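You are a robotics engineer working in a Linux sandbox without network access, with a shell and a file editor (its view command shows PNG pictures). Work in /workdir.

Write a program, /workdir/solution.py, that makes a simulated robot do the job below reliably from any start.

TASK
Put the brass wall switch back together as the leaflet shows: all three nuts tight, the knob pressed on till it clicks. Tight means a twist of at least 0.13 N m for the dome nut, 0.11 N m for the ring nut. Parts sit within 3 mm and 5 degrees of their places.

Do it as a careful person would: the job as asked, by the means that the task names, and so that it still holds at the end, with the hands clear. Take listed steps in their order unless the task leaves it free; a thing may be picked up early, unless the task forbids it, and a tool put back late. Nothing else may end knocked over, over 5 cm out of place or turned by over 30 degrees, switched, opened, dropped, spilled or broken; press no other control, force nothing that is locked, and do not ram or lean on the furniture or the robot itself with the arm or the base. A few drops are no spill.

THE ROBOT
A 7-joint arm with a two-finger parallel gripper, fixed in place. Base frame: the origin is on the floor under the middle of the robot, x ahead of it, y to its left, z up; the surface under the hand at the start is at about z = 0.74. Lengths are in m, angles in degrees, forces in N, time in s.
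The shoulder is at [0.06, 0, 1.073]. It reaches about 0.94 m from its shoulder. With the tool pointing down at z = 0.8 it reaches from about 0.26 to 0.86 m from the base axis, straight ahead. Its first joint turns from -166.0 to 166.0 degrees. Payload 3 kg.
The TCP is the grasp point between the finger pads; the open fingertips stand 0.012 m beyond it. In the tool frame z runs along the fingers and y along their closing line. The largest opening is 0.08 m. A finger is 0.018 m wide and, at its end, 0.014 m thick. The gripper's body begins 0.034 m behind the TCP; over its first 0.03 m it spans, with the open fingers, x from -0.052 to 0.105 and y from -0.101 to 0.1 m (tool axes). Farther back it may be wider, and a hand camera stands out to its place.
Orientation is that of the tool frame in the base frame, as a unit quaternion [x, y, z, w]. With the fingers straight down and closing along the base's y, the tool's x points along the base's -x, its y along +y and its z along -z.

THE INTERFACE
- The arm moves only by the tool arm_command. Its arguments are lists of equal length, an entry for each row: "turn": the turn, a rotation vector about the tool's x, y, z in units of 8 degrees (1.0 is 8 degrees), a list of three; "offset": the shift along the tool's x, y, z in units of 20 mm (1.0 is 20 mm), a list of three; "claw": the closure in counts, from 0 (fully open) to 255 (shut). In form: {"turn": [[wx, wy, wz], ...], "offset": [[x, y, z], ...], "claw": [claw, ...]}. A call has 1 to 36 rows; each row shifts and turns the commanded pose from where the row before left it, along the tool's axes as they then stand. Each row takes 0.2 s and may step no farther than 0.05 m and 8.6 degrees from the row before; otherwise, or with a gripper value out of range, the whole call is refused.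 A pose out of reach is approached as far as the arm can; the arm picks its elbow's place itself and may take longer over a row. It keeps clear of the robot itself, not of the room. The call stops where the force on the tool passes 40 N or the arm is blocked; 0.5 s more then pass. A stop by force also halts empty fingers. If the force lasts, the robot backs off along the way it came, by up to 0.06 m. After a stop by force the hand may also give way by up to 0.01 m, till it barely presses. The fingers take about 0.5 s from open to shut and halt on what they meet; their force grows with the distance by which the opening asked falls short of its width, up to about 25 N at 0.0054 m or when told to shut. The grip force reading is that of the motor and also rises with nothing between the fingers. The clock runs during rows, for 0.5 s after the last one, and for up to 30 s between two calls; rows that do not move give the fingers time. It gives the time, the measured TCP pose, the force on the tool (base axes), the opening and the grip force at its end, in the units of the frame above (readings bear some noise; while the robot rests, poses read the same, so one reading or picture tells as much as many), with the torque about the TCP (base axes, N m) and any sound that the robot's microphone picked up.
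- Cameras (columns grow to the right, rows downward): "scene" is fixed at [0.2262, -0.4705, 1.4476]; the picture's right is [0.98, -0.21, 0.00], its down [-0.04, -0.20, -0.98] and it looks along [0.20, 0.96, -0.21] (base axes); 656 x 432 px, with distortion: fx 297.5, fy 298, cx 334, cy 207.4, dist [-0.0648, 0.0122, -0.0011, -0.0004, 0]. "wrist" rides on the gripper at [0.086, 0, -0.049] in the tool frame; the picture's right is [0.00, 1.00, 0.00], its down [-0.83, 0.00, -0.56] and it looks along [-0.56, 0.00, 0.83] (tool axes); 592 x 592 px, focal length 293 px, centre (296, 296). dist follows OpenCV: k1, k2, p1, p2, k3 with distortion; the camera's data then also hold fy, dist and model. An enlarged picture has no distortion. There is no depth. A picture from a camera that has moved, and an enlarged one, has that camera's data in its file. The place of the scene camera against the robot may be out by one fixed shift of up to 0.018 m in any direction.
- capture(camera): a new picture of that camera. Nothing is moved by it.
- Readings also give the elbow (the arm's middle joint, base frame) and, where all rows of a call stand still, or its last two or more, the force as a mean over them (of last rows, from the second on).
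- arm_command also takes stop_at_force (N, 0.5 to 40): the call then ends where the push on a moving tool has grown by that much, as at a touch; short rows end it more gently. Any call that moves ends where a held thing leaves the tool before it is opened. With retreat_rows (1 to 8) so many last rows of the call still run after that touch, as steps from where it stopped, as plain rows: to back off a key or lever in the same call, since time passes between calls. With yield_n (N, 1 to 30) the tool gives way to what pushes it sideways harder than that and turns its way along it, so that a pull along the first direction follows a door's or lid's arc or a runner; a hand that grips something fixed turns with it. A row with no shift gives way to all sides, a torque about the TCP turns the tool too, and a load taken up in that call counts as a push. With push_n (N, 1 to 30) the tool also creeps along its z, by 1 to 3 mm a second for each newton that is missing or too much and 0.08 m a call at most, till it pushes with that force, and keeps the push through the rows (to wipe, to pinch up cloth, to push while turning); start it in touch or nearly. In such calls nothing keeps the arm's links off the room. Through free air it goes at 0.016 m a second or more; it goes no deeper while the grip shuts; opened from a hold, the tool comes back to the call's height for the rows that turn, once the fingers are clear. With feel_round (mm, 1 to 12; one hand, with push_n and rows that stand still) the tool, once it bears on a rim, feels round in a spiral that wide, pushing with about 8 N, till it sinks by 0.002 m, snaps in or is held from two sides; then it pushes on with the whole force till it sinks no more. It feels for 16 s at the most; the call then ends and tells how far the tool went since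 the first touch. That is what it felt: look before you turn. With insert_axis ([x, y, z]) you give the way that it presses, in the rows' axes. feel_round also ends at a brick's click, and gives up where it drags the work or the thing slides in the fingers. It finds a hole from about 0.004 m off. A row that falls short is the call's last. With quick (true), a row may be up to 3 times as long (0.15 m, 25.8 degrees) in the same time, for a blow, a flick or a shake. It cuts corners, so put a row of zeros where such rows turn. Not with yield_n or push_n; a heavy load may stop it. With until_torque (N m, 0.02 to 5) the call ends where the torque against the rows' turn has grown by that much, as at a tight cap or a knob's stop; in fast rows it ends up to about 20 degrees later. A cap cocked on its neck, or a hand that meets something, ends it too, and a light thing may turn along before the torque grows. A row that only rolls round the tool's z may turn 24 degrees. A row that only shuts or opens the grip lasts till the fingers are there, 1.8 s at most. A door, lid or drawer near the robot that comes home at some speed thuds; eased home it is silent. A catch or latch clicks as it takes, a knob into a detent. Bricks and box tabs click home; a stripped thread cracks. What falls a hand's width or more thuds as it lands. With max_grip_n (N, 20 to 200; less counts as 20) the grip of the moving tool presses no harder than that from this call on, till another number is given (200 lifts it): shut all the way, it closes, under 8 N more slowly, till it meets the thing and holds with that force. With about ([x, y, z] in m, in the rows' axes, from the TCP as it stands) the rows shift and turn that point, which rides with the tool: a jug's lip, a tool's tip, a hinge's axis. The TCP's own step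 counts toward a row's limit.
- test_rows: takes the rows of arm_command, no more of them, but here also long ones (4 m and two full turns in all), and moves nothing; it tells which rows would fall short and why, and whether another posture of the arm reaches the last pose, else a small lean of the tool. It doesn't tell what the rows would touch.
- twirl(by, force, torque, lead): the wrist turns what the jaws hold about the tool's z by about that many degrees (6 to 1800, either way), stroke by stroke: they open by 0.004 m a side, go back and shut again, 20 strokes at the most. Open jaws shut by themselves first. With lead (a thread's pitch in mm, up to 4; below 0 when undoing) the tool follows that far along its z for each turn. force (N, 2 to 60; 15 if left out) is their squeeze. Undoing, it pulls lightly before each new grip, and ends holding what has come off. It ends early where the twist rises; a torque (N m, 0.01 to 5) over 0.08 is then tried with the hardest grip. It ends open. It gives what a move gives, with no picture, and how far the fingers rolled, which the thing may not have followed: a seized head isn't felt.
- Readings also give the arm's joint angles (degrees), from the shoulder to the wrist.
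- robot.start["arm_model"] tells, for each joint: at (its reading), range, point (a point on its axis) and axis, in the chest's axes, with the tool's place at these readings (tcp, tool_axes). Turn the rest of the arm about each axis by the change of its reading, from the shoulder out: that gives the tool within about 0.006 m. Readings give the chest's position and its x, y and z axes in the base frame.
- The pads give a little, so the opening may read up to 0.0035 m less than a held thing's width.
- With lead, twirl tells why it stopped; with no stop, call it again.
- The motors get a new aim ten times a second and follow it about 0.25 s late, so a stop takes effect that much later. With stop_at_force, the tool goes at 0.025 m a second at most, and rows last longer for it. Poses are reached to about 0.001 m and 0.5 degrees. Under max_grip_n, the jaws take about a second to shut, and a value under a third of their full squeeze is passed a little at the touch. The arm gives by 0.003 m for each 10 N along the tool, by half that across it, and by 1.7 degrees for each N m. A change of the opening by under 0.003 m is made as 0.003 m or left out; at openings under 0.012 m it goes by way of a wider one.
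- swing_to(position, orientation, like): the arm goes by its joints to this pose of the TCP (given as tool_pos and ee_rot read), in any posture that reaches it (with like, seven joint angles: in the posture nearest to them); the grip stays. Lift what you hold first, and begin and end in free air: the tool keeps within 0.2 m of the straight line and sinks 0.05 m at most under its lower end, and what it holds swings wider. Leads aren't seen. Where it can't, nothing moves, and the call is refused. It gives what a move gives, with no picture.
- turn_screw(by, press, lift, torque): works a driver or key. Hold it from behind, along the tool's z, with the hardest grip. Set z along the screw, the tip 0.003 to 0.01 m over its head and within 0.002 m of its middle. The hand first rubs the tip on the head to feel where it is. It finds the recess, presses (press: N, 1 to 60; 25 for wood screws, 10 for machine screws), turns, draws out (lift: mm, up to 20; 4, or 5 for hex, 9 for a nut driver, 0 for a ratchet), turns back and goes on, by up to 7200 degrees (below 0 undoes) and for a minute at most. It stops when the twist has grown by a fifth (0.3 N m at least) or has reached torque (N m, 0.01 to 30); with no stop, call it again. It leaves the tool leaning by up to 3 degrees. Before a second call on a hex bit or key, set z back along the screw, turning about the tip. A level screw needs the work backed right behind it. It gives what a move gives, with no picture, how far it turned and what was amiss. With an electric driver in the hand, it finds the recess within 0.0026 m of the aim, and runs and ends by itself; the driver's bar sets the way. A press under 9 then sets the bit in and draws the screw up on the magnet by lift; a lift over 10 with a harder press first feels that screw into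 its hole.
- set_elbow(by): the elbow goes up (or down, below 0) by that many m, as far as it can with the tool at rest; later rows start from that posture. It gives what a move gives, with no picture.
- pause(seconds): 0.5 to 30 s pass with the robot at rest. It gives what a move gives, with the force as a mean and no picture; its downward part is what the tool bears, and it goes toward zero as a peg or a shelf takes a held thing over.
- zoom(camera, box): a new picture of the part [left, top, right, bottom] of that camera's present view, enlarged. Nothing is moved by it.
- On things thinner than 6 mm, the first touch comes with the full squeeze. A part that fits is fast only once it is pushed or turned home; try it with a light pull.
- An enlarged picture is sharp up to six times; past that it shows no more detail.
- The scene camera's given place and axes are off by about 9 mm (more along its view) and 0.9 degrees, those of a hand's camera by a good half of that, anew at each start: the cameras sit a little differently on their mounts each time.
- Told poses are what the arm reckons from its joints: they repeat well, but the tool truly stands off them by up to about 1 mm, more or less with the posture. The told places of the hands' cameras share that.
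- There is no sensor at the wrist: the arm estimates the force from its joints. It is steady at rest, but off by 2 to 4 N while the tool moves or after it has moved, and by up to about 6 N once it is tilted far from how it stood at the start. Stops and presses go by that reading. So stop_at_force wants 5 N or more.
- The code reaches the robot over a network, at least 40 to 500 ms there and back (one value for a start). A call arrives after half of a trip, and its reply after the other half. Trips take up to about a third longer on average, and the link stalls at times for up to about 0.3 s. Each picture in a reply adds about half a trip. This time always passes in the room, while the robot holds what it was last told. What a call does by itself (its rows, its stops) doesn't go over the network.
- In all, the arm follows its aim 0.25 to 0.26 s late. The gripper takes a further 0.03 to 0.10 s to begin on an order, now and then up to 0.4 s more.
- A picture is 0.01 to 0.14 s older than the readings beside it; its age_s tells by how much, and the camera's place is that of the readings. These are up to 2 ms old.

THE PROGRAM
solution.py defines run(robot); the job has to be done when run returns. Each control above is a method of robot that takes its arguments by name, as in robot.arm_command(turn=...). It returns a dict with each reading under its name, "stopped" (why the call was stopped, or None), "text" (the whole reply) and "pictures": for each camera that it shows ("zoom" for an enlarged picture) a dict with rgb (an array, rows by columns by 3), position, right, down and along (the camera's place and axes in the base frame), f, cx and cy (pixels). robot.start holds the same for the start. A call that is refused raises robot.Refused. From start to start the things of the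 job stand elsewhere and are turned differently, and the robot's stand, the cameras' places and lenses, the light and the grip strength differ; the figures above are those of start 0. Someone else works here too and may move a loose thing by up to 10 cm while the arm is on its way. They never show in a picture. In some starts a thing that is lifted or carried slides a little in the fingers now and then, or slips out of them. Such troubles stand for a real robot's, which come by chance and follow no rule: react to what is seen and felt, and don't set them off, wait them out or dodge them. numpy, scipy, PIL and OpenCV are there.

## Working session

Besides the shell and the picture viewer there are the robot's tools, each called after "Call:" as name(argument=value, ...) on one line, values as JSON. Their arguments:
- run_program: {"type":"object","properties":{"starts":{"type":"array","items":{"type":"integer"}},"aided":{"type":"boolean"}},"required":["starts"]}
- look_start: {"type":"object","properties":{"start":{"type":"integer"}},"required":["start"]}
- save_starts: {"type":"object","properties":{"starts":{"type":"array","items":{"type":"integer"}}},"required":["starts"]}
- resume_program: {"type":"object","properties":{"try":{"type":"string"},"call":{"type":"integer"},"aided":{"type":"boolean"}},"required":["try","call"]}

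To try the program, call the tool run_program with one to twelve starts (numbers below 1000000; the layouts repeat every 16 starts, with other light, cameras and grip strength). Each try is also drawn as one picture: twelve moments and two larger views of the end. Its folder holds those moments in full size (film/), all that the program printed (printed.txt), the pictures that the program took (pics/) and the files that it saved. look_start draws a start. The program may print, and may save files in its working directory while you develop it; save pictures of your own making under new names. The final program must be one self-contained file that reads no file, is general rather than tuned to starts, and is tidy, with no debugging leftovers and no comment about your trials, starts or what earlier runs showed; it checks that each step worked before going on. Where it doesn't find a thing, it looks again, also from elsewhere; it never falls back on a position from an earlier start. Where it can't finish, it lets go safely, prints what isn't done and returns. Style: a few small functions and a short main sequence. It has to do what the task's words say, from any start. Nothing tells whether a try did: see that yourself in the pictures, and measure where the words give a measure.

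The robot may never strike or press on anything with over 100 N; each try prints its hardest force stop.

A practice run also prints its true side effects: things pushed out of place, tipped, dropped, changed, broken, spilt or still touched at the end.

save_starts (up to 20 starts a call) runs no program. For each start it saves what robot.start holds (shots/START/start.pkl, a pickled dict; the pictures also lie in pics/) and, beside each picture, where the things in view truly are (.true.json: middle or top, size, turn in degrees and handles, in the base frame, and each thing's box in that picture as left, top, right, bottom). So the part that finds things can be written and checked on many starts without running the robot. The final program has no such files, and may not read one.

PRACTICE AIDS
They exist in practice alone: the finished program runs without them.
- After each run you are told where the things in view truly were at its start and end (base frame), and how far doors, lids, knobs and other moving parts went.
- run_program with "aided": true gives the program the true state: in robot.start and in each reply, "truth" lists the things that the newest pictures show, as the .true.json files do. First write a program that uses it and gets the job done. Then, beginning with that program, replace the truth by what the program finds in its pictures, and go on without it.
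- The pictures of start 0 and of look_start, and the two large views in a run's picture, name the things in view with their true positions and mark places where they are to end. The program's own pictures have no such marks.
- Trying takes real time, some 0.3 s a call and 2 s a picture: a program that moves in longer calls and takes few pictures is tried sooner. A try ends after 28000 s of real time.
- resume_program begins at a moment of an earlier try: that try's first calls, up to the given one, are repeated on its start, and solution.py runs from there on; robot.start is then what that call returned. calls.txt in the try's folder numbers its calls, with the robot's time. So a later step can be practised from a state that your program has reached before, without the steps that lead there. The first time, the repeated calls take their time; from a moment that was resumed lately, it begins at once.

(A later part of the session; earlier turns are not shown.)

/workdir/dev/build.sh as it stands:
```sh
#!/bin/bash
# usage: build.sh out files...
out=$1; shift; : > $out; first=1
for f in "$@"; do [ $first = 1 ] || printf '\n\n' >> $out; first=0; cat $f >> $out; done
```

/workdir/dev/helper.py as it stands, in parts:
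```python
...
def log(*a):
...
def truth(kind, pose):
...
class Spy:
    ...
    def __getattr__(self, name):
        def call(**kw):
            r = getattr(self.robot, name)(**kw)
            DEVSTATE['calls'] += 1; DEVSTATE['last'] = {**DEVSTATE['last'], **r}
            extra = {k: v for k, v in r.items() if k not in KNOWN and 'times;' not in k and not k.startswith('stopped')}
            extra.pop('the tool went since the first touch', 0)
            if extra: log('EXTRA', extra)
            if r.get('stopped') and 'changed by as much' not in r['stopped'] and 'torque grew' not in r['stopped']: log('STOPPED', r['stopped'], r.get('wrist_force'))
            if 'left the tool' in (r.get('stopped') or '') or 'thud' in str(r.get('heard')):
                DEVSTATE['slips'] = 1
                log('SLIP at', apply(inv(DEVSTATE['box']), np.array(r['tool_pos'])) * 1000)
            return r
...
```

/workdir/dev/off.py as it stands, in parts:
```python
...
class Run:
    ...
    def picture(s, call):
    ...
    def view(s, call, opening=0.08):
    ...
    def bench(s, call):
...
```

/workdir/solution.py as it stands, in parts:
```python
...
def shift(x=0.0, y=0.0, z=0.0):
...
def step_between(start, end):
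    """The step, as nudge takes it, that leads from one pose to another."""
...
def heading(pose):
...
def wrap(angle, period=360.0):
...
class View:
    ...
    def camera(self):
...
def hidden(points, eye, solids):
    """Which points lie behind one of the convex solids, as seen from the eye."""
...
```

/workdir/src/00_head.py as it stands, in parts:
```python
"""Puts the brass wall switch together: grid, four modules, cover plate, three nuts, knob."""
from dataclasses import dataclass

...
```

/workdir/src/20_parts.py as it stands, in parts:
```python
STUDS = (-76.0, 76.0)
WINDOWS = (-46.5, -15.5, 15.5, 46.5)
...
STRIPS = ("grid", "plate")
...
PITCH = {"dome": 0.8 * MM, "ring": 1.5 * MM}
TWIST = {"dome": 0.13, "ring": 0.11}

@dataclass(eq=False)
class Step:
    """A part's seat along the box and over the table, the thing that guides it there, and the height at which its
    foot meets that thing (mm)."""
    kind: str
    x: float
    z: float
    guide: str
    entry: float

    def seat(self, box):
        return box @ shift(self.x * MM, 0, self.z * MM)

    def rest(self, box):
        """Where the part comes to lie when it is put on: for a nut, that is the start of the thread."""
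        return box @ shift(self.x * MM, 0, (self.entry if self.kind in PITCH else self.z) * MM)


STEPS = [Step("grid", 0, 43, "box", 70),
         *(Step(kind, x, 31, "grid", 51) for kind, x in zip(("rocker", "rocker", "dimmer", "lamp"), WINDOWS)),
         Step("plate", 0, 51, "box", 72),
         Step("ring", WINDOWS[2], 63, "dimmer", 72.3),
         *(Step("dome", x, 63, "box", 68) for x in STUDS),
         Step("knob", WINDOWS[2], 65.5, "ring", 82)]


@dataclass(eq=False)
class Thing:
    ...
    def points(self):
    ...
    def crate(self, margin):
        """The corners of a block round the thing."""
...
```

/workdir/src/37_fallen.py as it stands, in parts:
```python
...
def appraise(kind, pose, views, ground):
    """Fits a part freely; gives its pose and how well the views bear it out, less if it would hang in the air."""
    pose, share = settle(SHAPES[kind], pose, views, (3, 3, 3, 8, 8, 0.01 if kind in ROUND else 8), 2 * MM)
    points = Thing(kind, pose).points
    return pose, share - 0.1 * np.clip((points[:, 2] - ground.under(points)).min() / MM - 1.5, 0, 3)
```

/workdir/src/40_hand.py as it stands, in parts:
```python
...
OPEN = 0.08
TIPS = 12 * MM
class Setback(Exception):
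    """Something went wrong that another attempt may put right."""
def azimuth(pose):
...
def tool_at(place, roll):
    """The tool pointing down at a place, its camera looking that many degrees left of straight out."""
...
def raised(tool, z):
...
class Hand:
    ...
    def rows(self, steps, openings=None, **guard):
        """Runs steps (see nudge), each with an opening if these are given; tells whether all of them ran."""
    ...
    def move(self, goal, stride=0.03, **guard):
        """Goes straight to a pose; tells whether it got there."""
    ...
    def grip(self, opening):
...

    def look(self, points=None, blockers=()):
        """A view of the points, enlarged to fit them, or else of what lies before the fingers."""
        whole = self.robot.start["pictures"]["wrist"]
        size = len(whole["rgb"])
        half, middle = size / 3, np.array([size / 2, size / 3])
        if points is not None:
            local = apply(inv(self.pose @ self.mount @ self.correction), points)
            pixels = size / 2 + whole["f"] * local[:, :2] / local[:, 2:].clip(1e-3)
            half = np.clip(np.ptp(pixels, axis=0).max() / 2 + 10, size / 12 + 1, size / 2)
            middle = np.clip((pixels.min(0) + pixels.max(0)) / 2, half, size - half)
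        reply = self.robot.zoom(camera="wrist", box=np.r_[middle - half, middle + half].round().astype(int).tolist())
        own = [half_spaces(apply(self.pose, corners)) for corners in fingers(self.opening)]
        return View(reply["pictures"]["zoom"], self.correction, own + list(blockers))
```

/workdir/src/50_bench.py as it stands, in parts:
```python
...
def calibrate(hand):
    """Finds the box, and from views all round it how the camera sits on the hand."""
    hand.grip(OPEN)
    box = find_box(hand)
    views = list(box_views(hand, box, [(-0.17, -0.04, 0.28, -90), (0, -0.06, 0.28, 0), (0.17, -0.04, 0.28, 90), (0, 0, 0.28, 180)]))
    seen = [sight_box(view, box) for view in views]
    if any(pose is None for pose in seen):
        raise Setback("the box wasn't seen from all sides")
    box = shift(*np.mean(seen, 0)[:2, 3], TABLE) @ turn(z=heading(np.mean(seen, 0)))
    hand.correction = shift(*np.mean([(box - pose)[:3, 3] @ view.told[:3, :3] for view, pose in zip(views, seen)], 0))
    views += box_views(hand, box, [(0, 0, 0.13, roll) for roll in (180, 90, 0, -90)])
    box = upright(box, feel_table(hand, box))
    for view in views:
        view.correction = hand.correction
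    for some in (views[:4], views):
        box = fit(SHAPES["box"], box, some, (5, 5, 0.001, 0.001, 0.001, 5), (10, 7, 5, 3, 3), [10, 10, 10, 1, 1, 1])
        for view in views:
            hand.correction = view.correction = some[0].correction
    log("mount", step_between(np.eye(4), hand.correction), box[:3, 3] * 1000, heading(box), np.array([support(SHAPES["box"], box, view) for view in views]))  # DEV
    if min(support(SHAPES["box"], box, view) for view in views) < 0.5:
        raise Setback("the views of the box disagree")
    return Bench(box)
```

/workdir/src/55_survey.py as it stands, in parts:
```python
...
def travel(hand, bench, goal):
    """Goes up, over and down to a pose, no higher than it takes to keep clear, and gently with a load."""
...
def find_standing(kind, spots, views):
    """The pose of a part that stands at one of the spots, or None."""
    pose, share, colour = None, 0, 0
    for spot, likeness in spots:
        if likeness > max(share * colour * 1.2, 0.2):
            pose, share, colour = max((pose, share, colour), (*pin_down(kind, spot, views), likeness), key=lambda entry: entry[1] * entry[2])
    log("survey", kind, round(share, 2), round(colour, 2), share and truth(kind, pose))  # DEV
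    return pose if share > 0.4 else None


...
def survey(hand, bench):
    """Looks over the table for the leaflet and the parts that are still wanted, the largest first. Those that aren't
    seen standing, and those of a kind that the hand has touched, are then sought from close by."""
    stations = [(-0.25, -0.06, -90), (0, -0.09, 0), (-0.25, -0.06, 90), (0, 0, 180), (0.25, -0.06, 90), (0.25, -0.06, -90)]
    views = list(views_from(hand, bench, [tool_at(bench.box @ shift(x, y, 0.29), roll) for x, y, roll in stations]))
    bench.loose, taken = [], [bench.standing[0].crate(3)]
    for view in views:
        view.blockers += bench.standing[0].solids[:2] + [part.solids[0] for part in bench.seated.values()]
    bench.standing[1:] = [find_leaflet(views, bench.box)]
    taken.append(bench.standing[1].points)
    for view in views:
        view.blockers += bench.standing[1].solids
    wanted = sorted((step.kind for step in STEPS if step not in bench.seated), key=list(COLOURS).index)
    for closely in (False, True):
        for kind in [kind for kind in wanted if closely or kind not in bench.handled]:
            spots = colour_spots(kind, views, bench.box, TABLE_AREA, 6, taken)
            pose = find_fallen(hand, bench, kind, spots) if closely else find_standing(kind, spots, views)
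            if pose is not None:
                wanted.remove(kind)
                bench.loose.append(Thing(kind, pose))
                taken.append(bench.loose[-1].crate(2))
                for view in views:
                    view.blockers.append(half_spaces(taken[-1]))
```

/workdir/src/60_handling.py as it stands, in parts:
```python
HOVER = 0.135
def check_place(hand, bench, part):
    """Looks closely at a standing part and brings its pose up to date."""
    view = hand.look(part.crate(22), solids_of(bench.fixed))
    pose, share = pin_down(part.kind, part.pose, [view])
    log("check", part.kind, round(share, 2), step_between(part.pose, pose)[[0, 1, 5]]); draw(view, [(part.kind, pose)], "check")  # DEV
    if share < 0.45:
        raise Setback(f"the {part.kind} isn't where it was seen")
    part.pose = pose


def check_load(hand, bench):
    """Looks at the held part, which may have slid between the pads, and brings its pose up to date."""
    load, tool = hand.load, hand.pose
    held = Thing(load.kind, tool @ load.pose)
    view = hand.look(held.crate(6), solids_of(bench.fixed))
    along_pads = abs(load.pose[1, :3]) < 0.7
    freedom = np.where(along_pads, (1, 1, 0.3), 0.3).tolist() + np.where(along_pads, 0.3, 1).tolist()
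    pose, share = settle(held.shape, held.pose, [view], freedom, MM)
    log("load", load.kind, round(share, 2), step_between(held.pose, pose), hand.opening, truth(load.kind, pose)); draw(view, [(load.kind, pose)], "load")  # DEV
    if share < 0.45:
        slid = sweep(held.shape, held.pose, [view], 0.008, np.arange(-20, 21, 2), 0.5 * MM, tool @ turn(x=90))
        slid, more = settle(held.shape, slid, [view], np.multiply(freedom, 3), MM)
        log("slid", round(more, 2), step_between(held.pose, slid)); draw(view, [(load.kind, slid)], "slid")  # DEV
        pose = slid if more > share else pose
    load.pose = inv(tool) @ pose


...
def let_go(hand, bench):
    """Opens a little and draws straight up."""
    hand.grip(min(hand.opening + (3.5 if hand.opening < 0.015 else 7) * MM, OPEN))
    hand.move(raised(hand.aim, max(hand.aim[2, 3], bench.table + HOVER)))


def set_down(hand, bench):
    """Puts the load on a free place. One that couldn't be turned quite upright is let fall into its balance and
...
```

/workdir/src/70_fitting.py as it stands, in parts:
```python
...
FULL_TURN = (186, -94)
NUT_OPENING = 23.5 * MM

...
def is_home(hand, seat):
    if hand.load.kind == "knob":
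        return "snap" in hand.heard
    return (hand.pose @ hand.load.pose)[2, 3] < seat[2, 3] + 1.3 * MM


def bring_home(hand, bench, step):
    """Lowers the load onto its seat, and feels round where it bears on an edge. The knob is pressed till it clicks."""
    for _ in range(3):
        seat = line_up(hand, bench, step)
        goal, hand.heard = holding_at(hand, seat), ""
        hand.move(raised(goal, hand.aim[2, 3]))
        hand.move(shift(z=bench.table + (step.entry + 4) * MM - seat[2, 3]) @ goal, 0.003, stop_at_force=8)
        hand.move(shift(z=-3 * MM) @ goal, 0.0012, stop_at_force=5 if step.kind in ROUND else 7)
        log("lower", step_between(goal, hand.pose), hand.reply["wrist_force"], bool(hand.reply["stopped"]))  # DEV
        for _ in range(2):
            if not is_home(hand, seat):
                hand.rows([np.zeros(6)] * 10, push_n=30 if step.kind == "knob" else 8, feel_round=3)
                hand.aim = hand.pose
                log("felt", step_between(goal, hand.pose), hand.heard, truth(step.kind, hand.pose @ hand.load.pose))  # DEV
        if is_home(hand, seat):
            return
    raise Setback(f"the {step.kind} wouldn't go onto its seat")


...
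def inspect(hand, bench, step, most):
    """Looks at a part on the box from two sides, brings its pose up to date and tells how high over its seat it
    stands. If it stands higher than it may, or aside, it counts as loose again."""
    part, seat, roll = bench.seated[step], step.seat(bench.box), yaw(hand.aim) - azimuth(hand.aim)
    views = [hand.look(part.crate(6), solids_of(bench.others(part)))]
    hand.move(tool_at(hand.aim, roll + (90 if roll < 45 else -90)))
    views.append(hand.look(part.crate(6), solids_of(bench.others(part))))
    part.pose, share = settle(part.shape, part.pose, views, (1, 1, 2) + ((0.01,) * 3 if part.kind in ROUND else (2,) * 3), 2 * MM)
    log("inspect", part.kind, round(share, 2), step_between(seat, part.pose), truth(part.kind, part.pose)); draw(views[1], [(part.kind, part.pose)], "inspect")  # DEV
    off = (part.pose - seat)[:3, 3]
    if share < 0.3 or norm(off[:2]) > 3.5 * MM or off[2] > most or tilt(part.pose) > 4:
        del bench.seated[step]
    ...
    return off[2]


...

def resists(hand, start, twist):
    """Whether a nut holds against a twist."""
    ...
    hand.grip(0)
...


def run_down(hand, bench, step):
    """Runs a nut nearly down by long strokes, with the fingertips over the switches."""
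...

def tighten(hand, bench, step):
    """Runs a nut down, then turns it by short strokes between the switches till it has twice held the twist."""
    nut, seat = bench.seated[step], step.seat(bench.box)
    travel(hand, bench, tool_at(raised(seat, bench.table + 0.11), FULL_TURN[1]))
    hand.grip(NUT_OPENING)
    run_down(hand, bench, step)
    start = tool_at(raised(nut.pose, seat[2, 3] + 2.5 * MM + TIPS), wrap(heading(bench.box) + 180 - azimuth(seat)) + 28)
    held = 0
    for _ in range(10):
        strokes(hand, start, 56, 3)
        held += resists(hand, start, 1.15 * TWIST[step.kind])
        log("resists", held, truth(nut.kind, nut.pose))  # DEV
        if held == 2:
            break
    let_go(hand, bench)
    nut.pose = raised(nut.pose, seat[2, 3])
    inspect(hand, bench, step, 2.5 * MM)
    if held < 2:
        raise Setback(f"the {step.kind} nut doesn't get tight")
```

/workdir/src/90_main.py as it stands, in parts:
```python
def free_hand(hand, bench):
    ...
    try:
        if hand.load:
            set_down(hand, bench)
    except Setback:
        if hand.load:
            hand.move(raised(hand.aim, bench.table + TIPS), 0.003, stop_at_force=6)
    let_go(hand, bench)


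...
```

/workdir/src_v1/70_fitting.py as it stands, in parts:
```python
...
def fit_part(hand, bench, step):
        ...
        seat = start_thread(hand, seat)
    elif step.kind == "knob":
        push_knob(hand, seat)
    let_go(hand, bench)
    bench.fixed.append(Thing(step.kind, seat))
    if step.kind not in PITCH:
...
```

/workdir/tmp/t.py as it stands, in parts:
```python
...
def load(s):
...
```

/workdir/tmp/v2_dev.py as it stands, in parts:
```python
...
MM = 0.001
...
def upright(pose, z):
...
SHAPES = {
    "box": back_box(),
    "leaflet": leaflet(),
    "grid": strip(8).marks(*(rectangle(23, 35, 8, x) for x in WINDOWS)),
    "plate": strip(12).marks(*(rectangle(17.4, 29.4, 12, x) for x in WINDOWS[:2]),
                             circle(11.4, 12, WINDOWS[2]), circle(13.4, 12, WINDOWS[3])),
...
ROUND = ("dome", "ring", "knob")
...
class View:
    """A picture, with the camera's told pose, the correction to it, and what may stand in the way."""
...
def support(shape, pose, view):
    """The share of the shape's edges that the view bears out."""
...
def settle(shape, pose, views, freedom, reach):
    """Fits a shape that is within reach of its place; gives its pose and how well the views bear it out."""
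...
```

```bash
cd /workdir; echo "--6"; grep -E "sight|mount|SETBACK|survey|check ring|grasp ring" runs/027_start6/log.txt | cut -c1-170; echo "--9"; awk '$1>=196 && $1<=220' runs/027_start9/log.txt | cut -c1-170; echo; grep -h "mount" runs/027_start*/log.txt | cut -c1-170
```

```text
--6
3 4 sight 0.26 [926.2  57.  758.3]
3 4 sight 0.23 [ 981.6 -180.6  732.8]
5 14 sight 0.73 [517.7 462.6 745.3]
13 31 sight 0.76 [515.9 467.2 742.5]
13 31 sight 0.74 [521.1 462.5 743.9]
13 31 sight 0.77 [525.7 468.8 742.8]
13 31 sight 0.82 [521.1 475.  744.5]
26 56 mount [ 7.1  0.5  5.4 -0.1 -0.4  0.1] [521.3 468.7 739.4] -44.8937 [0.7 0.7 0.7 0.8 0.7 0.7 0.4 0.8]
26 56 SETBACK the views of the box disagree
29 62 sight 0.27 [934.2  60.8 748.3]
29 62 sight 0.24 [ 960.7 -156.   739.4]
31 72 sight 0.74 [520.6 469.1 741. ]
39 90 sight 0.76 [524.  467.8 735.9]
39 90 sight 0.77 [520.8 468.4 739.6]
39 90 sight 0.79 [520.4 469.6 739.9]
39 90 sight 0.81 [521.8 469.  740.5]
52 114 mount [ 7.3  1.5  6.3  0.1 -0.5  0.1] [521.3 468.3 739.1] -44.9048 [0.7 0.8 0.7 0.8 0.7 0.6 0.7 0.6]
65 137 survey grid 0.94 0.29 T[ 2.8 -1.6  0.9] y-75 t0
65 137 survey plate 0.92 0.35 T[ 1.7 -2.5  0.9] y48 t0
65 137 survey rocker 0.83 0.61 T[ 2.2 -1.2  1.2] y111 t0
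65 137 survey rocker 0.7 0.53 T[ 2.9 -0.8  1.1] y96 t0
65 137 survey lamp 0.8 0.45 T[ 2.6 -1.7  1.7] y62 t0
65 137 survey dimmer 0.88 0.51 T[ 2.6 -2.   1.4] y137 t0
65 137 survey knob 0.91 0.78 T[ 1.2 -1.9  0.9] y-122 t0
65 137 survey dome 0.85 0.61 T[ 1.2 -1.5  0.4] y-68 t0
65 137 survey dome 0.72 0.59 T[ 2.1 -2.1  0.4] y30 t0
65 137 survey ring 0.71 0.29 T[ 2.5 -1.2  0.9] y-10 t0
92 215 SETBACK the hand met something on its way to the grid
107 241 survey plate 0.92 0.35 T[ 1.6 -2.3  0.9] y48 t0
107 241 survey rocker 0.75 0.61 T[ 2.1 -1.1  1.2] y111 t0
107 241 survey rocker 0.64 0.53 T[ 2.8 -0.9  1.2] y96 t0
107 241 survey lamp 0.84 0.45 T[ 2.7 -1.7  1.7] y62 t0
107 241 survey dimmer 0.88 0.51 T[ 2.7 -1.7  1.4] y137 t0
107 241 survey knob 0.93 0.77 T[ 1.2 -1.8  0.9] y-122 t0
107 241 survey ring 0.55 0.62 T[  -3.6 -246.7    0.9] y-10 t0
278 578 grasp ring (0, 30, 0, 8, 47.5, 28) 18.7 T[  -3.6 -246.7    0.9] y-10 t0
281 582 check ring 0.03 [-12.5  -1.   -0. ]
281 582 SETBACK the ring isn't where it was seen
296 606 survey knob 0.93 0.77 T[ 1.2 -1.6  0.9] y-122 t0
317 656 grasp ring (0, 0, 0, 8, 40.6, 135) 19.0 T[ 1.4 -0.7  0.9] y-10 t0
320 667 check ring 0.72 [-0.6 -0.3 -0. ]
320 667 grasp ring (0, 0, 0, 8, 41.1, 135) 19.0 T[ 2.  -0.4  0.9] y-10 t0
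--9
198 499 check plate 0.95 [-0.1 -0.1 -0.1]
198 499 grasp plate (0, 0, 0, 10, 47.5, 134) 19.0 T[ 0.1  0.4 -0.2] y-41 t0
202 512 down [ 0.3 -0.5 -0.3  0.2 -0.3  0.2] 
203 514 width 0.058 24.7
207 523 load plate 0.56 [ 0.5 -0.1 -0.2  0.  -1.4 -0.2] 0.058 T[-0.6  0.7 -4.8] y-45 t3
208 523 refit box 0.95 [ 0.   0.2 -0.   0.  -0.  -0. ] 
211 532 lower [-0.1  0.1 -5.2  0.2  0.  -0. ] [0.5, 0.2, -5.1] True
212 550 felt [-1.9  0.1  0.5 -0.  -0.1  1.6]  T[-1.9  2.5  0.4] y-46 t0
214 553 short [ 8.7  0.2  3.7 -0.   0.5  0.8] None
217 557 inspect plate 0.82 [-0.1  0.4 -0.1 -1.   0.3 -0.4] T[-0.7  0.9 -0.1] y-45 t0
217 557 ===== ring
217 557 grasp ring (0, 0, 0, 8, 41.2, 54) 19.0 T[ 0.1  1.1 -0.2] y-1 t0
220 562 check ring 0.66 [-0.5  0.1  0. ]
220 562 grasp ring (0, 0, 0, 8, 41.7, 54) 19.0 T[ 0.4  0.7 -0.2] y-1 t0

24 46 mount [-0.5 -4.4  8.   0.2  0.4 -0.6] [487.2 432.  740.3] -44.9089 [0.7 0.7 0.7 0.8 0.7 0.8 0.8 0.8]
24 46 mount [ 0.1 -2.3  0.7 -0.2 -0.2 -0.1] [558.7 431.2 740.2] -44.9527 [0.8 0.7 0.7 0.8 0.8 0.8 0.7 0.8]
24 52 mount [ 0.2 -4.2  2.3  0.2  0.3  0.1] [628.7 432.3 740. ] -44.9305 [0.7 0.7 0.7 0.8 0.7 0.7 0.7 0.7]
26 60 mount [-3.1 -2.4 -2.6 -0.1  0.4 -0.1] [594.1 537.1 740.6] -44.9688 [0.7 0.7 0.7 0.8 0.8 0.8 0.8 0.8]
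24 46 mount [-5.9 -2.6  5.5  0.1 -0.5 -0.2] [488. 502. 741.] -44.9747 [0.7 0.7 0.7 0.7 0.8 0.8 0.8 0.8]
28 73 mount [-3.6  2.7 -6.2  0.  -0.1 -0.4] [749.2 -39.9 739.7] -90.0612 [0.8 0.7 0.8 0.9 0.8 0.6 0.8 0.8]
24 49 mount [-3.   1.8 -9.6 -0.7  0.3 -0.4] [522.6 395.9 740.6] -44.9236 [0.7 0.7 0.7 0.8 0.8 0.8 0.7 0.8]
28 86 mount [ 5.5 -2.8 10.2 -0.1  0.2  0. ] [593.4 466.6 739.9] -44.887 [0.7 0.7 0.8 0.8 0.8 0.8 0.8 0.8]
26 56 mount [ 7.1  0.5  5.4 -0.1 -0.4  0.1] [521.3 468.7 739.4] -44.8937 [0.7 0.7 0.7 0.8 0.7 0.7 0.4 0.8]
52 114 mount [ 7.3  1.5  6.3  0.1 -0.5  0.1] [521.3 468.3 739.1] -44.9048 [0.7 0.8 0.7 0.8 0.7 0.6 0.7 0.6]
26 63 mount [  0.3   1.6 -15.1  -0.1   0.1   0.6] [487.4 502.  740.6] -45.0724 [0.8 0.8 0.8 0.9 0.9 0.8 0.8 0.8]
24 56 mount [ 0.8 -3.1 -6.7  0.1  0.3 -0.7] [593.7 466.2 740.6] -44.9669 [0.7 0.8 0.7 0.8 0.8 0.8 0.8 0.8]
28 79 mount [-2.4  1.  -6.9 -0.1 -0.   0.7] [558.4 430.7 740.2] -45.0044 [0.8 0.8 0.8 0.8 0.8 0.8 0.8 0.8]
```

```bash
cd /workdir && cat dev/off.py | head -60; cat dev/mont.py; ls runs/027_start5/*examine* runs/027_start6/*ring*
```

```text
import subprocess, glob, json, pickle, sys, os, time
subprocess.run('cd /workdir && dev/build.sh tmp/lib.py src/[0-9]*', shell=True)
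exec(open('/workdir/tmp/lib.py').read())
np.set_printoptions(precision=1, suppress=True, linewidth=200, legacy='1.25')
VERBOSE = [True]
def log(*a):
    if VERBOSE[0]: print(*[round(float(x), 3) if isinstance(x, float) else x for x in a])
def draw(*a): pass
def truth(*a): return ''
def keep(*a): pass
def overlay(view, items):
    im = view.rgb.copy()
    for (kind, T), c in zip(items, [(0, 255, 0), (255, 0, 255), (0, 255, 255)] * 9):
        for u in contour(SHAPES[kind], T, view, 6)[1]: cv2.circle(im, tuple((u * 16).astype(int)), 14, c, -1, cv2.LINE_AA, 4)
    return im
def stash(*a, **k): pass
def unstash(f):
    d = pickle.load(open(f, 'rb')); vs = []
    for p in d['views']:
        T = p['told']
        vs.append(View(dict(rgb=cv2.imdecode(p['png'], 1), position=T[:3, 3], right=T[:3, 0], down=T[:3, 1], along=T[:3, 2], f=p['f'], cx=p['centre'][0] + .5, cy=p['centre'][1] + .5), p['correction'], p['blockers']))
    d['views'] = vs
    return d
class Run:
    def __init__(s, name):
        s.dir = '/workdir/runs/' + name
        zooms = [int(l.split()[0]) for l in open(s.dir + '/calls.txt') if l.strip().endswith('zoom')]
        s.files = dict(zip(zooms, sorted(glob.glob(s.dir + '/pics/*_zoom.png'), key=lambda f: int(os.path.basename(f).split('_')[0]))))
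        s.states = {int(f[-8:-4]): pickle.load(open(f, 'rb')) for f in sorted(glob.glob(s.dir + '/state_*.pkl'))}
        s.recs = []
        if os.path.exists(s.dir + '/views.pkl'):
            f = open(s.dir + '/views.pkl', 'rb')
            while f.peek(1): s.recs.append(pickle.load(f))
    def state(s, call):
        return s.states[max([c for c in s.states if c <= call] or [min(s.states)])]
    def picture(s, call):
        p = json.load(open(s.files[call][:-3] + 'json')); p['rgb'] = cv2.imread(s.files[call])[..., ::-1].copy(); return p
    def view(s, call, opening=0.08):
        rec = [r for r in s.recs if r['call'] == call]
        if rec: return View(s.picture(call), rec[0]['correction'], rec[0]['blockers'])
        st = s.state(call); v = View(s.picture(call), st['correction'])
        v.blockers = [half_spaces(apply(v.told @ inv(st['mount']), c)) for c in fingers(opening)]
        return v
    def bench(s, call):
        st = s.state(call); return restore(st)
_h = open('/workdir/dev/helper.py').read(); exec(_h[_h.index('def restore'):])
sys.path.insert(0, '/workdir/dev')
from mont import mont
import sys,pickle,cv2,numpy as np,glob
def load(f):
    d=pickle.load(open(f,'rb')); p=list(d['pictures'].values())[0]; return p
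def mont(ims,cols,out,size=None,labels=None):
    ims=[np.ascontiguousarray(cv2.resize(i,(size,size),interpolation=cv2.INTER_AREA) if size else i) for i in ims]
    if labels:
        for i,l in zip(ims,labels): cv2.putText(i,l,(3,14),0,0.5,(255,255,0),1)
    while len(ims)%cols: ims.append(np.zeros_like(ims[0]))
    cv2.imwrite(out,np.vstack([np.hstack(ims[i:i+cols]) for i in range(0,len(ims),cols)])[...,::-1])
if __name__=='__main__':
    cols=int(sys.argv[1]); size=int(sys.argv[2]); out=sys.argv[3]
    fs=sys.argv[4:]
    mont([load(f)['rgb'] if f.endswith('pkl') else cv2.imread(f)[...,::-1] for f in fs],cols,out,size,[f.split('/')[-1][:-4] for f in fs])
runs/027_start5/0133_examine_rocker.jpg
runs/027_start5/0161_examine_rocker.jpg
runs/027_start5/0183_examine_rocker.jpg
runs/027_start5/0190_examine_rocker.jpg
runs/027_start5/0212_examine_rocker.jpg
runs/027_start5/0577_examine_dome.jpg
runs/027_start5/examine_0133.pkl
runs/027_start5/examine_0161.pkl
runs/027_start5/examine_0183.pkl
runs/027_start5/examine_0190.pkl
runs/027_start5/examine_0212.pkl
runs/027_start5/examine_0577.pkl
runs/027_start6/0281_check_ring.jpg
runs/027_start6/0317_examine_ring.jpg
runs/027_start6/0320_check_ring.jpg
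runs/027_start6/0329_load_ring.jpg
runs/027_start6/0342_inspect_ring.jpg
runs/027_start6/0352_inspect_ring.jpg
runs/027_start6/0375_inspect_ring.jpg
runs/027_start6/0538_refit_ring.jpg
```

```bash
cd /workdir && python dev/mont.py 3 420 tmp/m.png runs/027_start5/0161_examine_rocker.jpg runs/027_start5/0183_examine_rocker.jpg runs/027_start5/0190_examine_rocker.jpg runs/027_start6/0281_check_ring.jpg runs/027_start9/0207_load_plate.jpg runs/027_start3/0276_inspect_ring.jpg
```

```text
(no output)
```

View /workdir/tmp/m.png

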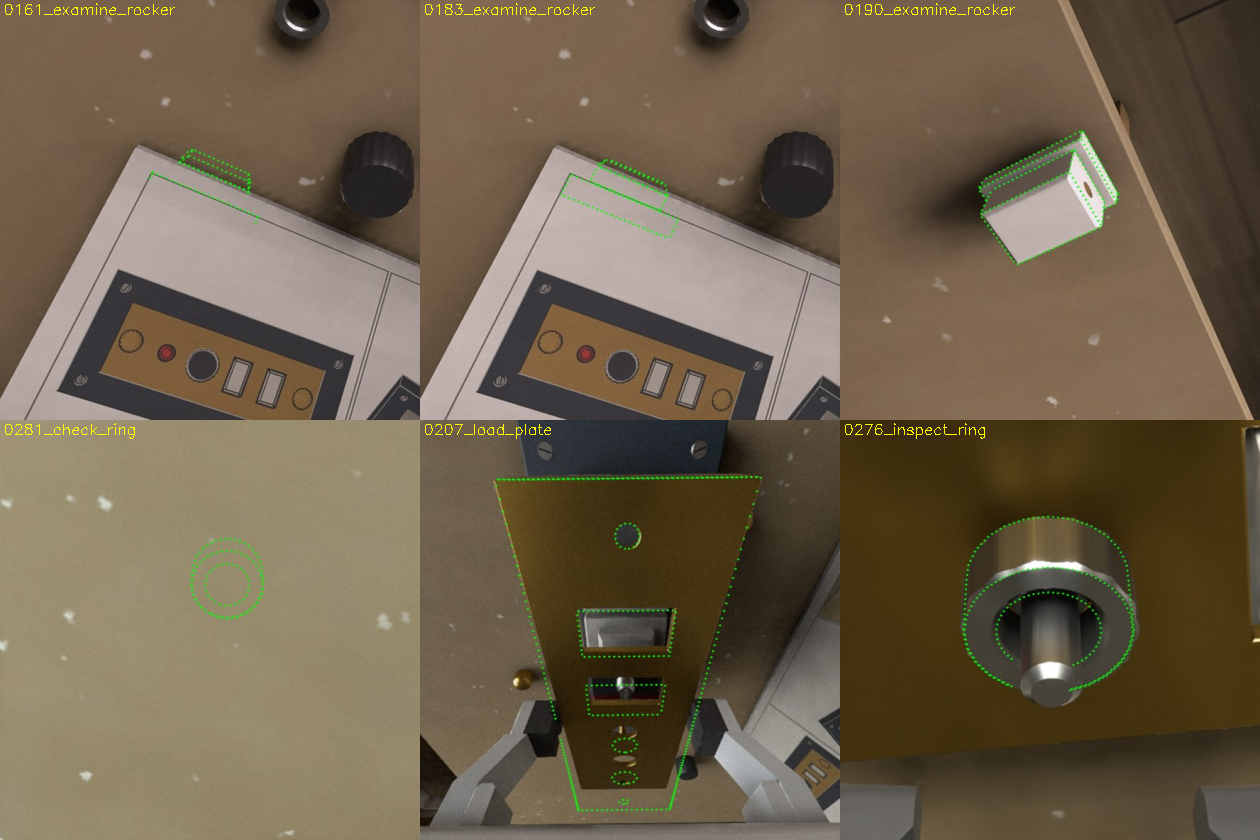

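```bash
cd /workdir && grep -h "survey \(grid\|plate\)" runs/027_start*/log.txt | awk '{print $4,$5}' | sort -k2 -n | head -5; grep -h " load " runs/027_start*/log.txt | awk '{a[$4]=a[$4]" "$5} END{for(k in a) print k, a[k]}'; cat > dev/t16.py <<'EOF'
exec(open('/workdir/dev/off.py').read())
def scaled(run, rec, k):
    p = run.picture(rec['call']); n = int(len(p['rgb']) * k); k = n / len(p['rgb'])
    p['rgb'] = cv2.resize(p['rgb'], (n, n), interpolation=cv2.INTER_AREA); p['f'] *= k; p['cx'] *= k; p['cy'] *= k
    return View(p, rec['correction'], rec['blockers'])
res = {}
for s in range(12):
    run = Run('027_start%d' % s)
    for rec in run.recs:
        kind, pose = rec['items'][0]
        if rec['tag'] == 'inspect' and kind in ROUND:
            for k in (1, 0.7, 0.5):
                res.setdefault((kind, k), []).append(settle(SHAPES[kind], pose, [scaled(run, rec, k)], (1, 1, 2, .01, .01, .01), 2 * MM)[1] * 0 + support(SHAPES[kind], pose, scaled(run, rec, k)))
        if rec['tag'] == 'refit' and kind == 'dimmer':
            for k in (1, 0.7):
                for z in (65, 72):
                    res.setdefault(('absent ring', k), []).append(settle(SHAPES['ring'], upright(pose, pose[2, 3] + (z - 31) * MM), [scaled(run, rec, k)], (1, 1, 2, .01, .01, .01), 2 * MM)[1])
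for k, v in res.items(): print(k, len(v), np.percentile(v, [0, 10, 50, 90, 100]) * 100)
EOF
python dev/t16.py
```

```text
plate 0.82
plate 0.82
plate 0.83
plate 0.86
plate 0.86
grid  0.84 0.38 0.88 0.87 0.96 0.82 0.88 0.91 0.91 0.81 0.91 0.86 0.94 0.87 0.82 0.9
rocker  0.69 0.58 0.63 0.72 0.73 0.24 0.63 0.6 0.52 0.71 0.56 0.68 0.53 0.69 0.65 0.74 0.67 0.66 0.68 0.47 0.67 0.64 0.63 0.55 0.59 0.77 0.77 0.63 0.67
plate  0.94 0.39 0.77 0.43 0.76 0.9 0.94 0.95 0.92 0.91 0.9 0.95 0.95 0.9 0.36 0.56
ring  0.69 0.23 0.72 0.76 0.7 0.72 0.73 0.6 0.7 0.67 0.72 0.27 0.76 0.74 0.75 0.25 0.77
dimmer  0.82 0.77 0.72 0.47 0.73 0.63 0.69 0.7 0.27 0.36 0.77 0.76 0.4 0.74 0.72 0.68 0.73 0.74
knob  0.8 0.77 0.79 0.81 0.8 0.85 0.44 0.88 0.85 0.79 0.86 0.77 0.78 0.73 0.78 0.84 0.54
dome  0.52 0.6 0.63 0.66 0.6 0.61 0.6 0.63 0.55 0.51 0.61 0.52 0.72 0.66 0.61 0.63 0.74 0.61 0.72 0.6 0.71 0.62 0.2 0.58 0.51 0.67 0.64 0.61 0.65 0.63 0.76 0.66
lamp  0.8 0.72 0.78 0.67 0.76 0.78 0.82 0.28 0.77 0.77 0.74 0.72 0.8 0.78
('absent ring', 1) 24 [ 8.6 11.3 14.9 18.4 23.8]
('absent ring', 0.7) 24 [ 9.  12.6 17.  20.2 22.8]
('ring', 1) 42 [40.4 44.  53.8 63.8 65.9]
('ring', 0.7) 42 [44.7 51.9 63.  68.6 71.3]
('ring', 0.5) 42 [53.8 60.1 68.6 75.2 78.3]
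('dome', 1) 100 [32.  57.3 67.1 77.  81.9]
('dome', 0.7) 100 [42.3 68.5 77.5 85.4 93.4]
('dome', 0.5) 100 [66.3 76.  86.5 93.6 96.5]
('knob', 1) 12 [51.2 62.2 72.2 79.3 81.8]
('knob', 0.7) 12 [60.6 77.8 84.6 90.4 91.8]
('knob', 0.5) 12 [79.2 84.9 92.5 96.8 97.5]
```

```bash
cd /workdir && cp -r src tmp/src_v2 && python - <<'EOF'
import re
def sub(path, old, new):
    s = open(path).read(); assert s.count(old) == 1, (path, old, s.count(old)); open(path, 'w').write(s.replace(old, new))

p = 'src/20_parts.py'
s = open(p).read()
a, b = s.index('@dataclass(eq=False)\nclass Step'), s.index('@dataclass(eq=False)\nclass Thing')
open(p, 'w').write(s[:a] + '''@dataclass(eq=False)
class Step:
    """A part's place along the box, the thing that guides it there, and the heights of its foot over the table (mm):
    where it meets the guide, where it lies when it is put on, and where it sits when it is screwed or pressed home."""
    kind: str
    x: float
    guide: str
    entry: float
    lying: float
    home: float

    def rest(self, box):
        return box @ shift(self.x * MM, 0, self.lying * MM)

    def seat(self, box):
        return box @ shift(self.x * MM, 0, self.home * MM)


STEPS = [Step("grid", 0, "box", 70, 43, 43),
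         *(Step(kind, x, "grid", 51, 31, 31) for kind, x in zip(("rocker", "rocker", "dimmer", "lamp"), WINDOWS)),
         Step("plate", 0, "box", 72, 51, 51),
         Step("ring", WINDOWS[2], "dimmer", 72.3, 72.3, 63),
         *(Step("dome", x, "box", 68, 68, 63) for x in STUDS),
         Step("knob", WINDOWS[2], "ring", 82, 67.5, 65.5)]


''' + s[b:])

sub('src/37_fallen.py', '''    """Fits a part freely; gives its pose and how well the views bear it out, less if it would hang in the air."""''',
    '''    """Fits a part freely; gives its pose and how well the views bear it out, less if it would be mostly hidden or
    hang in the air."""''')
sub('src/37_fallen.py', '''    return pose, share - 0.1''', '''    shown = 1 - np.mean([hidden(points, view.camera[:3, 3], view.blockers) for view in views])
    return pose, share * min(shown / 0.6, 1) - 0.1''')

sub('src/40_hand.py', '''    def look(self,''', '''    def twirl(self, angle, pitch, torque):
        """Turns a nut by one stroke with the hardest grip; tells whether the twist rose to the torque."""
        self.reply = self.robot.twirl(by=angle, force=60, torque=torque, lead=pitch / MM)
        self.aim, self.asked = self.pose, self.opening
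        return "rose to the torque" in str(self.reply["stopped"])

    def look(self,''')

sub('src/50_bench.py', 'if min(support(SHAPES["box"], box, view) for view in views) < 0.5:', 'if np.mean([support(SHAPES["box"], box, view) for view in views]) < 0.6:')
sub('src/55_survey.py', 'return pose if share > 0.4 else None', 'return pose if share > (0.75 if kind in STRIPS else 0.4) else None')
sub('src/55_survey.py', 'if closely or kind not in bench.handled]', 'if closely or kind in STRIPS or kind not in bench.handled]')
sub('src/55_survey.py', 'seen standing, and those of a kind that the hand has touched, are then', 'seen standing, and small ones of a kind that the hand has touched, are then')
sub('src/60_handling.py', '''    if share < 0.45:
        slid =''', '''    if share < 0.8:
        slid =''')
sub('src/60_handling.py', 'pose = slid if more > share else pose', 'pose = slid if more > share + 0.05 else pose')
sub('src/60_handling.py', 'max(hand.aim[2, 3], bench.table + HOVER)))', 'max(hand.aim[2, 3], bench.table + HOVER)), 0.01)')

p = 'src/70_fitting.py'
sub(p, '''    if hand.load.kind == "knob":
        return "snap" in hand.heard
''', '')
sub(p, ' The knob is pressed till it clicks."""', '"""')
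sub(p, 'push_n=30 if step.kind == "knob" else 8', 'push_n=8')
sub(p, 'NUT_OPENING = 23.5 * MM', 'SHORT_STROKE = 50\nNUT_OPENING = 23.5 * MM')
s = open(p).read().replace('part.crate(6)', 'part.crate(6 if part.kind in STRIPS else 20)')
s = s.replace('if share < 0.3 or norm(off', 'if share < 0.33 or norm(off')
a, b = s.index('def resists'), s.index('def run_down')
s = s[:a] + s[b:]
s = s[:s.index('def tighten')] + '''def tighten(hand, bench, step):
    """Runs a nut down, turns it by short strokes between the switches till it holds the twist, and nips it up."""
    nut, seat = bench.seated[step], step.seat(bench.box)
    travel(hand, bench, tool_at(raised(seat, bench.table + 0.11), FULL_TURN[1]))
    hand.grip(NUT_OPENING)
    run_down(hand, bench, step)
    roll = wrap(heading(bench.box) + 180 - azimuth(seat)) + SHORT_STROKE / 2
    start = tool_at(raised(nut.pose, seat[2, 3] + 2 * MM + TIPS), roll)
    hand.move(raised(start, hand.aim[2, 3]))

    def holds_against(times):
        hand.move(start, 0.01)
        return hand.twirl(SHORT_STROKE, PITCH[step.kind], times * TWIST[step.kind])

    tight = any(holds_against(1.1) for _ in range(24))
    log("tight", tight, truth(nut.kind, nut.pose))  # DEV
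    holds_against(1.5)
    log("nipped", hand.reply["stopped"], hand.reply["fingers rolled"], truth(nut.kind, nut.pose))  # DEV
    let_go(hand, bench)
    nut.pose = raised(nut.pose, seat[2, 3])
    inspect(hand, bench, step, 2.5 * MM)
    if not tight:
        raise Setback(f"the {step.kind} nut doesn't get tight")


def press_on(hand, bench, step):
    """Presses the knob's top with the shut fingers till it clicks."""
    knob = bench.seated[step]
    top = tool_at(raised(knob.pose, knob.points[:, 2].max() + TIPS), 90)
    travel(hand, bench, raised(top, bench.table + HOVER))
    hand.grip(0)
    hand.move(shift(z=0.01) @ top, 0.01)
    hand.move(shift(z=-0.004) @ top, 0.0012, stop_at_force=6)
    hand.rows([np.zeros(6)] * 15, push_n=30)
    log("pressed", step_between(top, hand.pose), hand.reply["wrist_force"], hand.heard)  # DEV
    hand.aim, knob.pose = hand.pose, raised(knob.pose, step.seat(bench.box)[2, 3])
    let_go(hand, bench)
    hand.grip(OPEN)
    inspect(hand, bench, step, 2.5 * MM)
    if "snap" not in hand.heard:
        raise Setback("the knob didn't click")
'''
open(p, 'w').write(s)

p = 'src/90_main.py'
sub(p, '''    try:
        if hand.load:
            set_down(hand, bench)
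    except Setback:
        if hand.load:
            hand.move(raised(hand.aim, bench.table + TIPS), 0.003, stop_at_force=6)
''', '''    with suppress(Setback):
        if hand.load:
            set_down(hand, bench)
    with suppress(Setback):
        if hand.load:
            hand.move(raised(hand.aim, bench.table + TIPS), 0.003, stop_at_force=6)
''')
sub(p, '''        else:
            inspect''', '''        elif step.kind == "knob":
            press_on(hand, bench, step)
        else:
            inspect''')
sub('src/00_head.py', 'from dataclasses', 'from contextlib import suppress\nfrom dataclasses')
sub('dev/helper.py', "extra.pop('the tool went since the first touch', 0)", "[extra.pop(k, 0) for k in ('the tool went since the first touch', 'fingers rolled', 'strokes')]")
sub('dev/helper.py', "'torque grew' not in r['stopped']", "'torque' not in r['stopped'] and 'sank and bears' not in r['stopped']")
EOF
grep -n "step\.z\|\.entry" src/* ; grep -h -A1 "refit ring" runs/027_start*/log.txt | grep lower; cat dev/t14.py | head -40; dev/build.sh solution.py src/[0-9]* dev/helper.py && python -c "import solution"
```

```text
src/70_fitting.py:40:        hand.move(shift(z=bench.table + (step.entry + 4) * MM - seat[2, 3]) @ goal, 0.003, stop_at_force=8)
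440 923 lower [ 0.  -0.2 -2.1 -0.  -0.1 -0.2] [0.6, -3.4, -0.2] True
455 944 lower [-0.1 -0.1 -7.   0.   0.3 -0.1] [0.3, 0.0, 0.2] True
502 1181 lower [ 0.1 -0.1 -1.7 -0.  -0.1 -0. ] [-0.7, 0.7, 0.0] True
497 1154 lower [-0.4 -0.1 -1.5  0.1 -0.   0.3] [-0.9, 0.7, 2.1] True
475 1002 lower [ 0.  -0.2 -1.4 -0.   0.   0.2] [-1.2, -1.7, 1.8] True
536 1192 lower [ 0.8 -0.6 -7.3  0.   0.  -0.3] [0.5, 2.7, 1.1] True
522 1187 lower [ 0.2 -0.2 -7.5  0.2  0.   0.2] [-2.8, 0.1, 2.0] True
696 1745 lower [ 0.2 -0.1 -7.6  0.3  0.   0.1] [-0.8, -0.6, 2.8] True
541 1137 lower [ 0.2 -0.3 -9.2 -0.1 -0.1 -0. ] [1.3, -2.4, -0.5] True
490 1156 lower [ 0.2 -0.4 -7.4  0.1 -0.  -0. ] [-0.5, 0.5, 0.7] True
438 1095 lower [-0.1 -0.6 -7.8 -0.1  0.   0. ] [0.6, -0.7, 2.8] True
494 1222 lower [ 0.2  0.1 -7.8 -0.1 -0.  -0.1] [0.4, -0.6, 0.2] True
exec(open('/workdir/dev/off.py').read())
VERBOSE[0]=False
files=[f for a in sys.argv[1:] for f in sorted(glob.glob(a))]
ims=[];labels=[]
for f in files:
    d=unstash(f); kind=d['kind']; t=d['t']; views=d['views']
    if t['centre'][2]<0.7: continue
    t0=time.time()
    things=[Thing(*x) for x in d['fixed']+d['loose']]; g=Ground(things,d['box'][2,3]); shape=SHAPES[kind]
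    span=(0.05 if d['over'] else 0.02)+(0.02 if kind in STRIPS else 0)
    poses=list(rough_poses(kind,d['place'],span,views,g))
    for v in views: v.blockers=v.blockers+solids_of(things)
    out=[]; poses+=[prop_up(shape,p,views) for p in poses]
    for p in poses:
        p,share=settle(shape,p,views,(3,3,3,8,8,0.01 if kind in ROUND else 8),2*MM)
        pts=apply(p,shape.points); gap=(pts[:,2]-g.under(pts)).min()*1000
        n=sum(len(contour(shape,p,v)[0]) for v in views)
        err=norm(apply(p,[0,0,shape.points[:,2].max()/2])-t['centre'])*1000
        out.append((share,tilt(p),gap,n,err,p))
    b=max(out,key=lambda o:o[0]-0.1*min(max(o[2]-1.5,0),3))
    ok=abs(b[1]-t['tilt'])<6 and b[4]<3
    print('OK ' if ok else 'BAD',f[9:17],f[-8:-4],kind,int(d['over']),t['tilt'],'%.0fs'%(time.time()-t0),' | '.join('%.2f t%.0f g%.1f n%d e%.1f'%o[:5] for o in sorted(out,key=lambda o:-o[0])[:3]))
    if not ok: ims+= [overlay(v,[(kind,b[5])]) for v in views[:2]]; labels+=[kind+f[-8:-4]]*2
if ims: mont(ims[:16],4,'tmp/a.png',380,labels)
```

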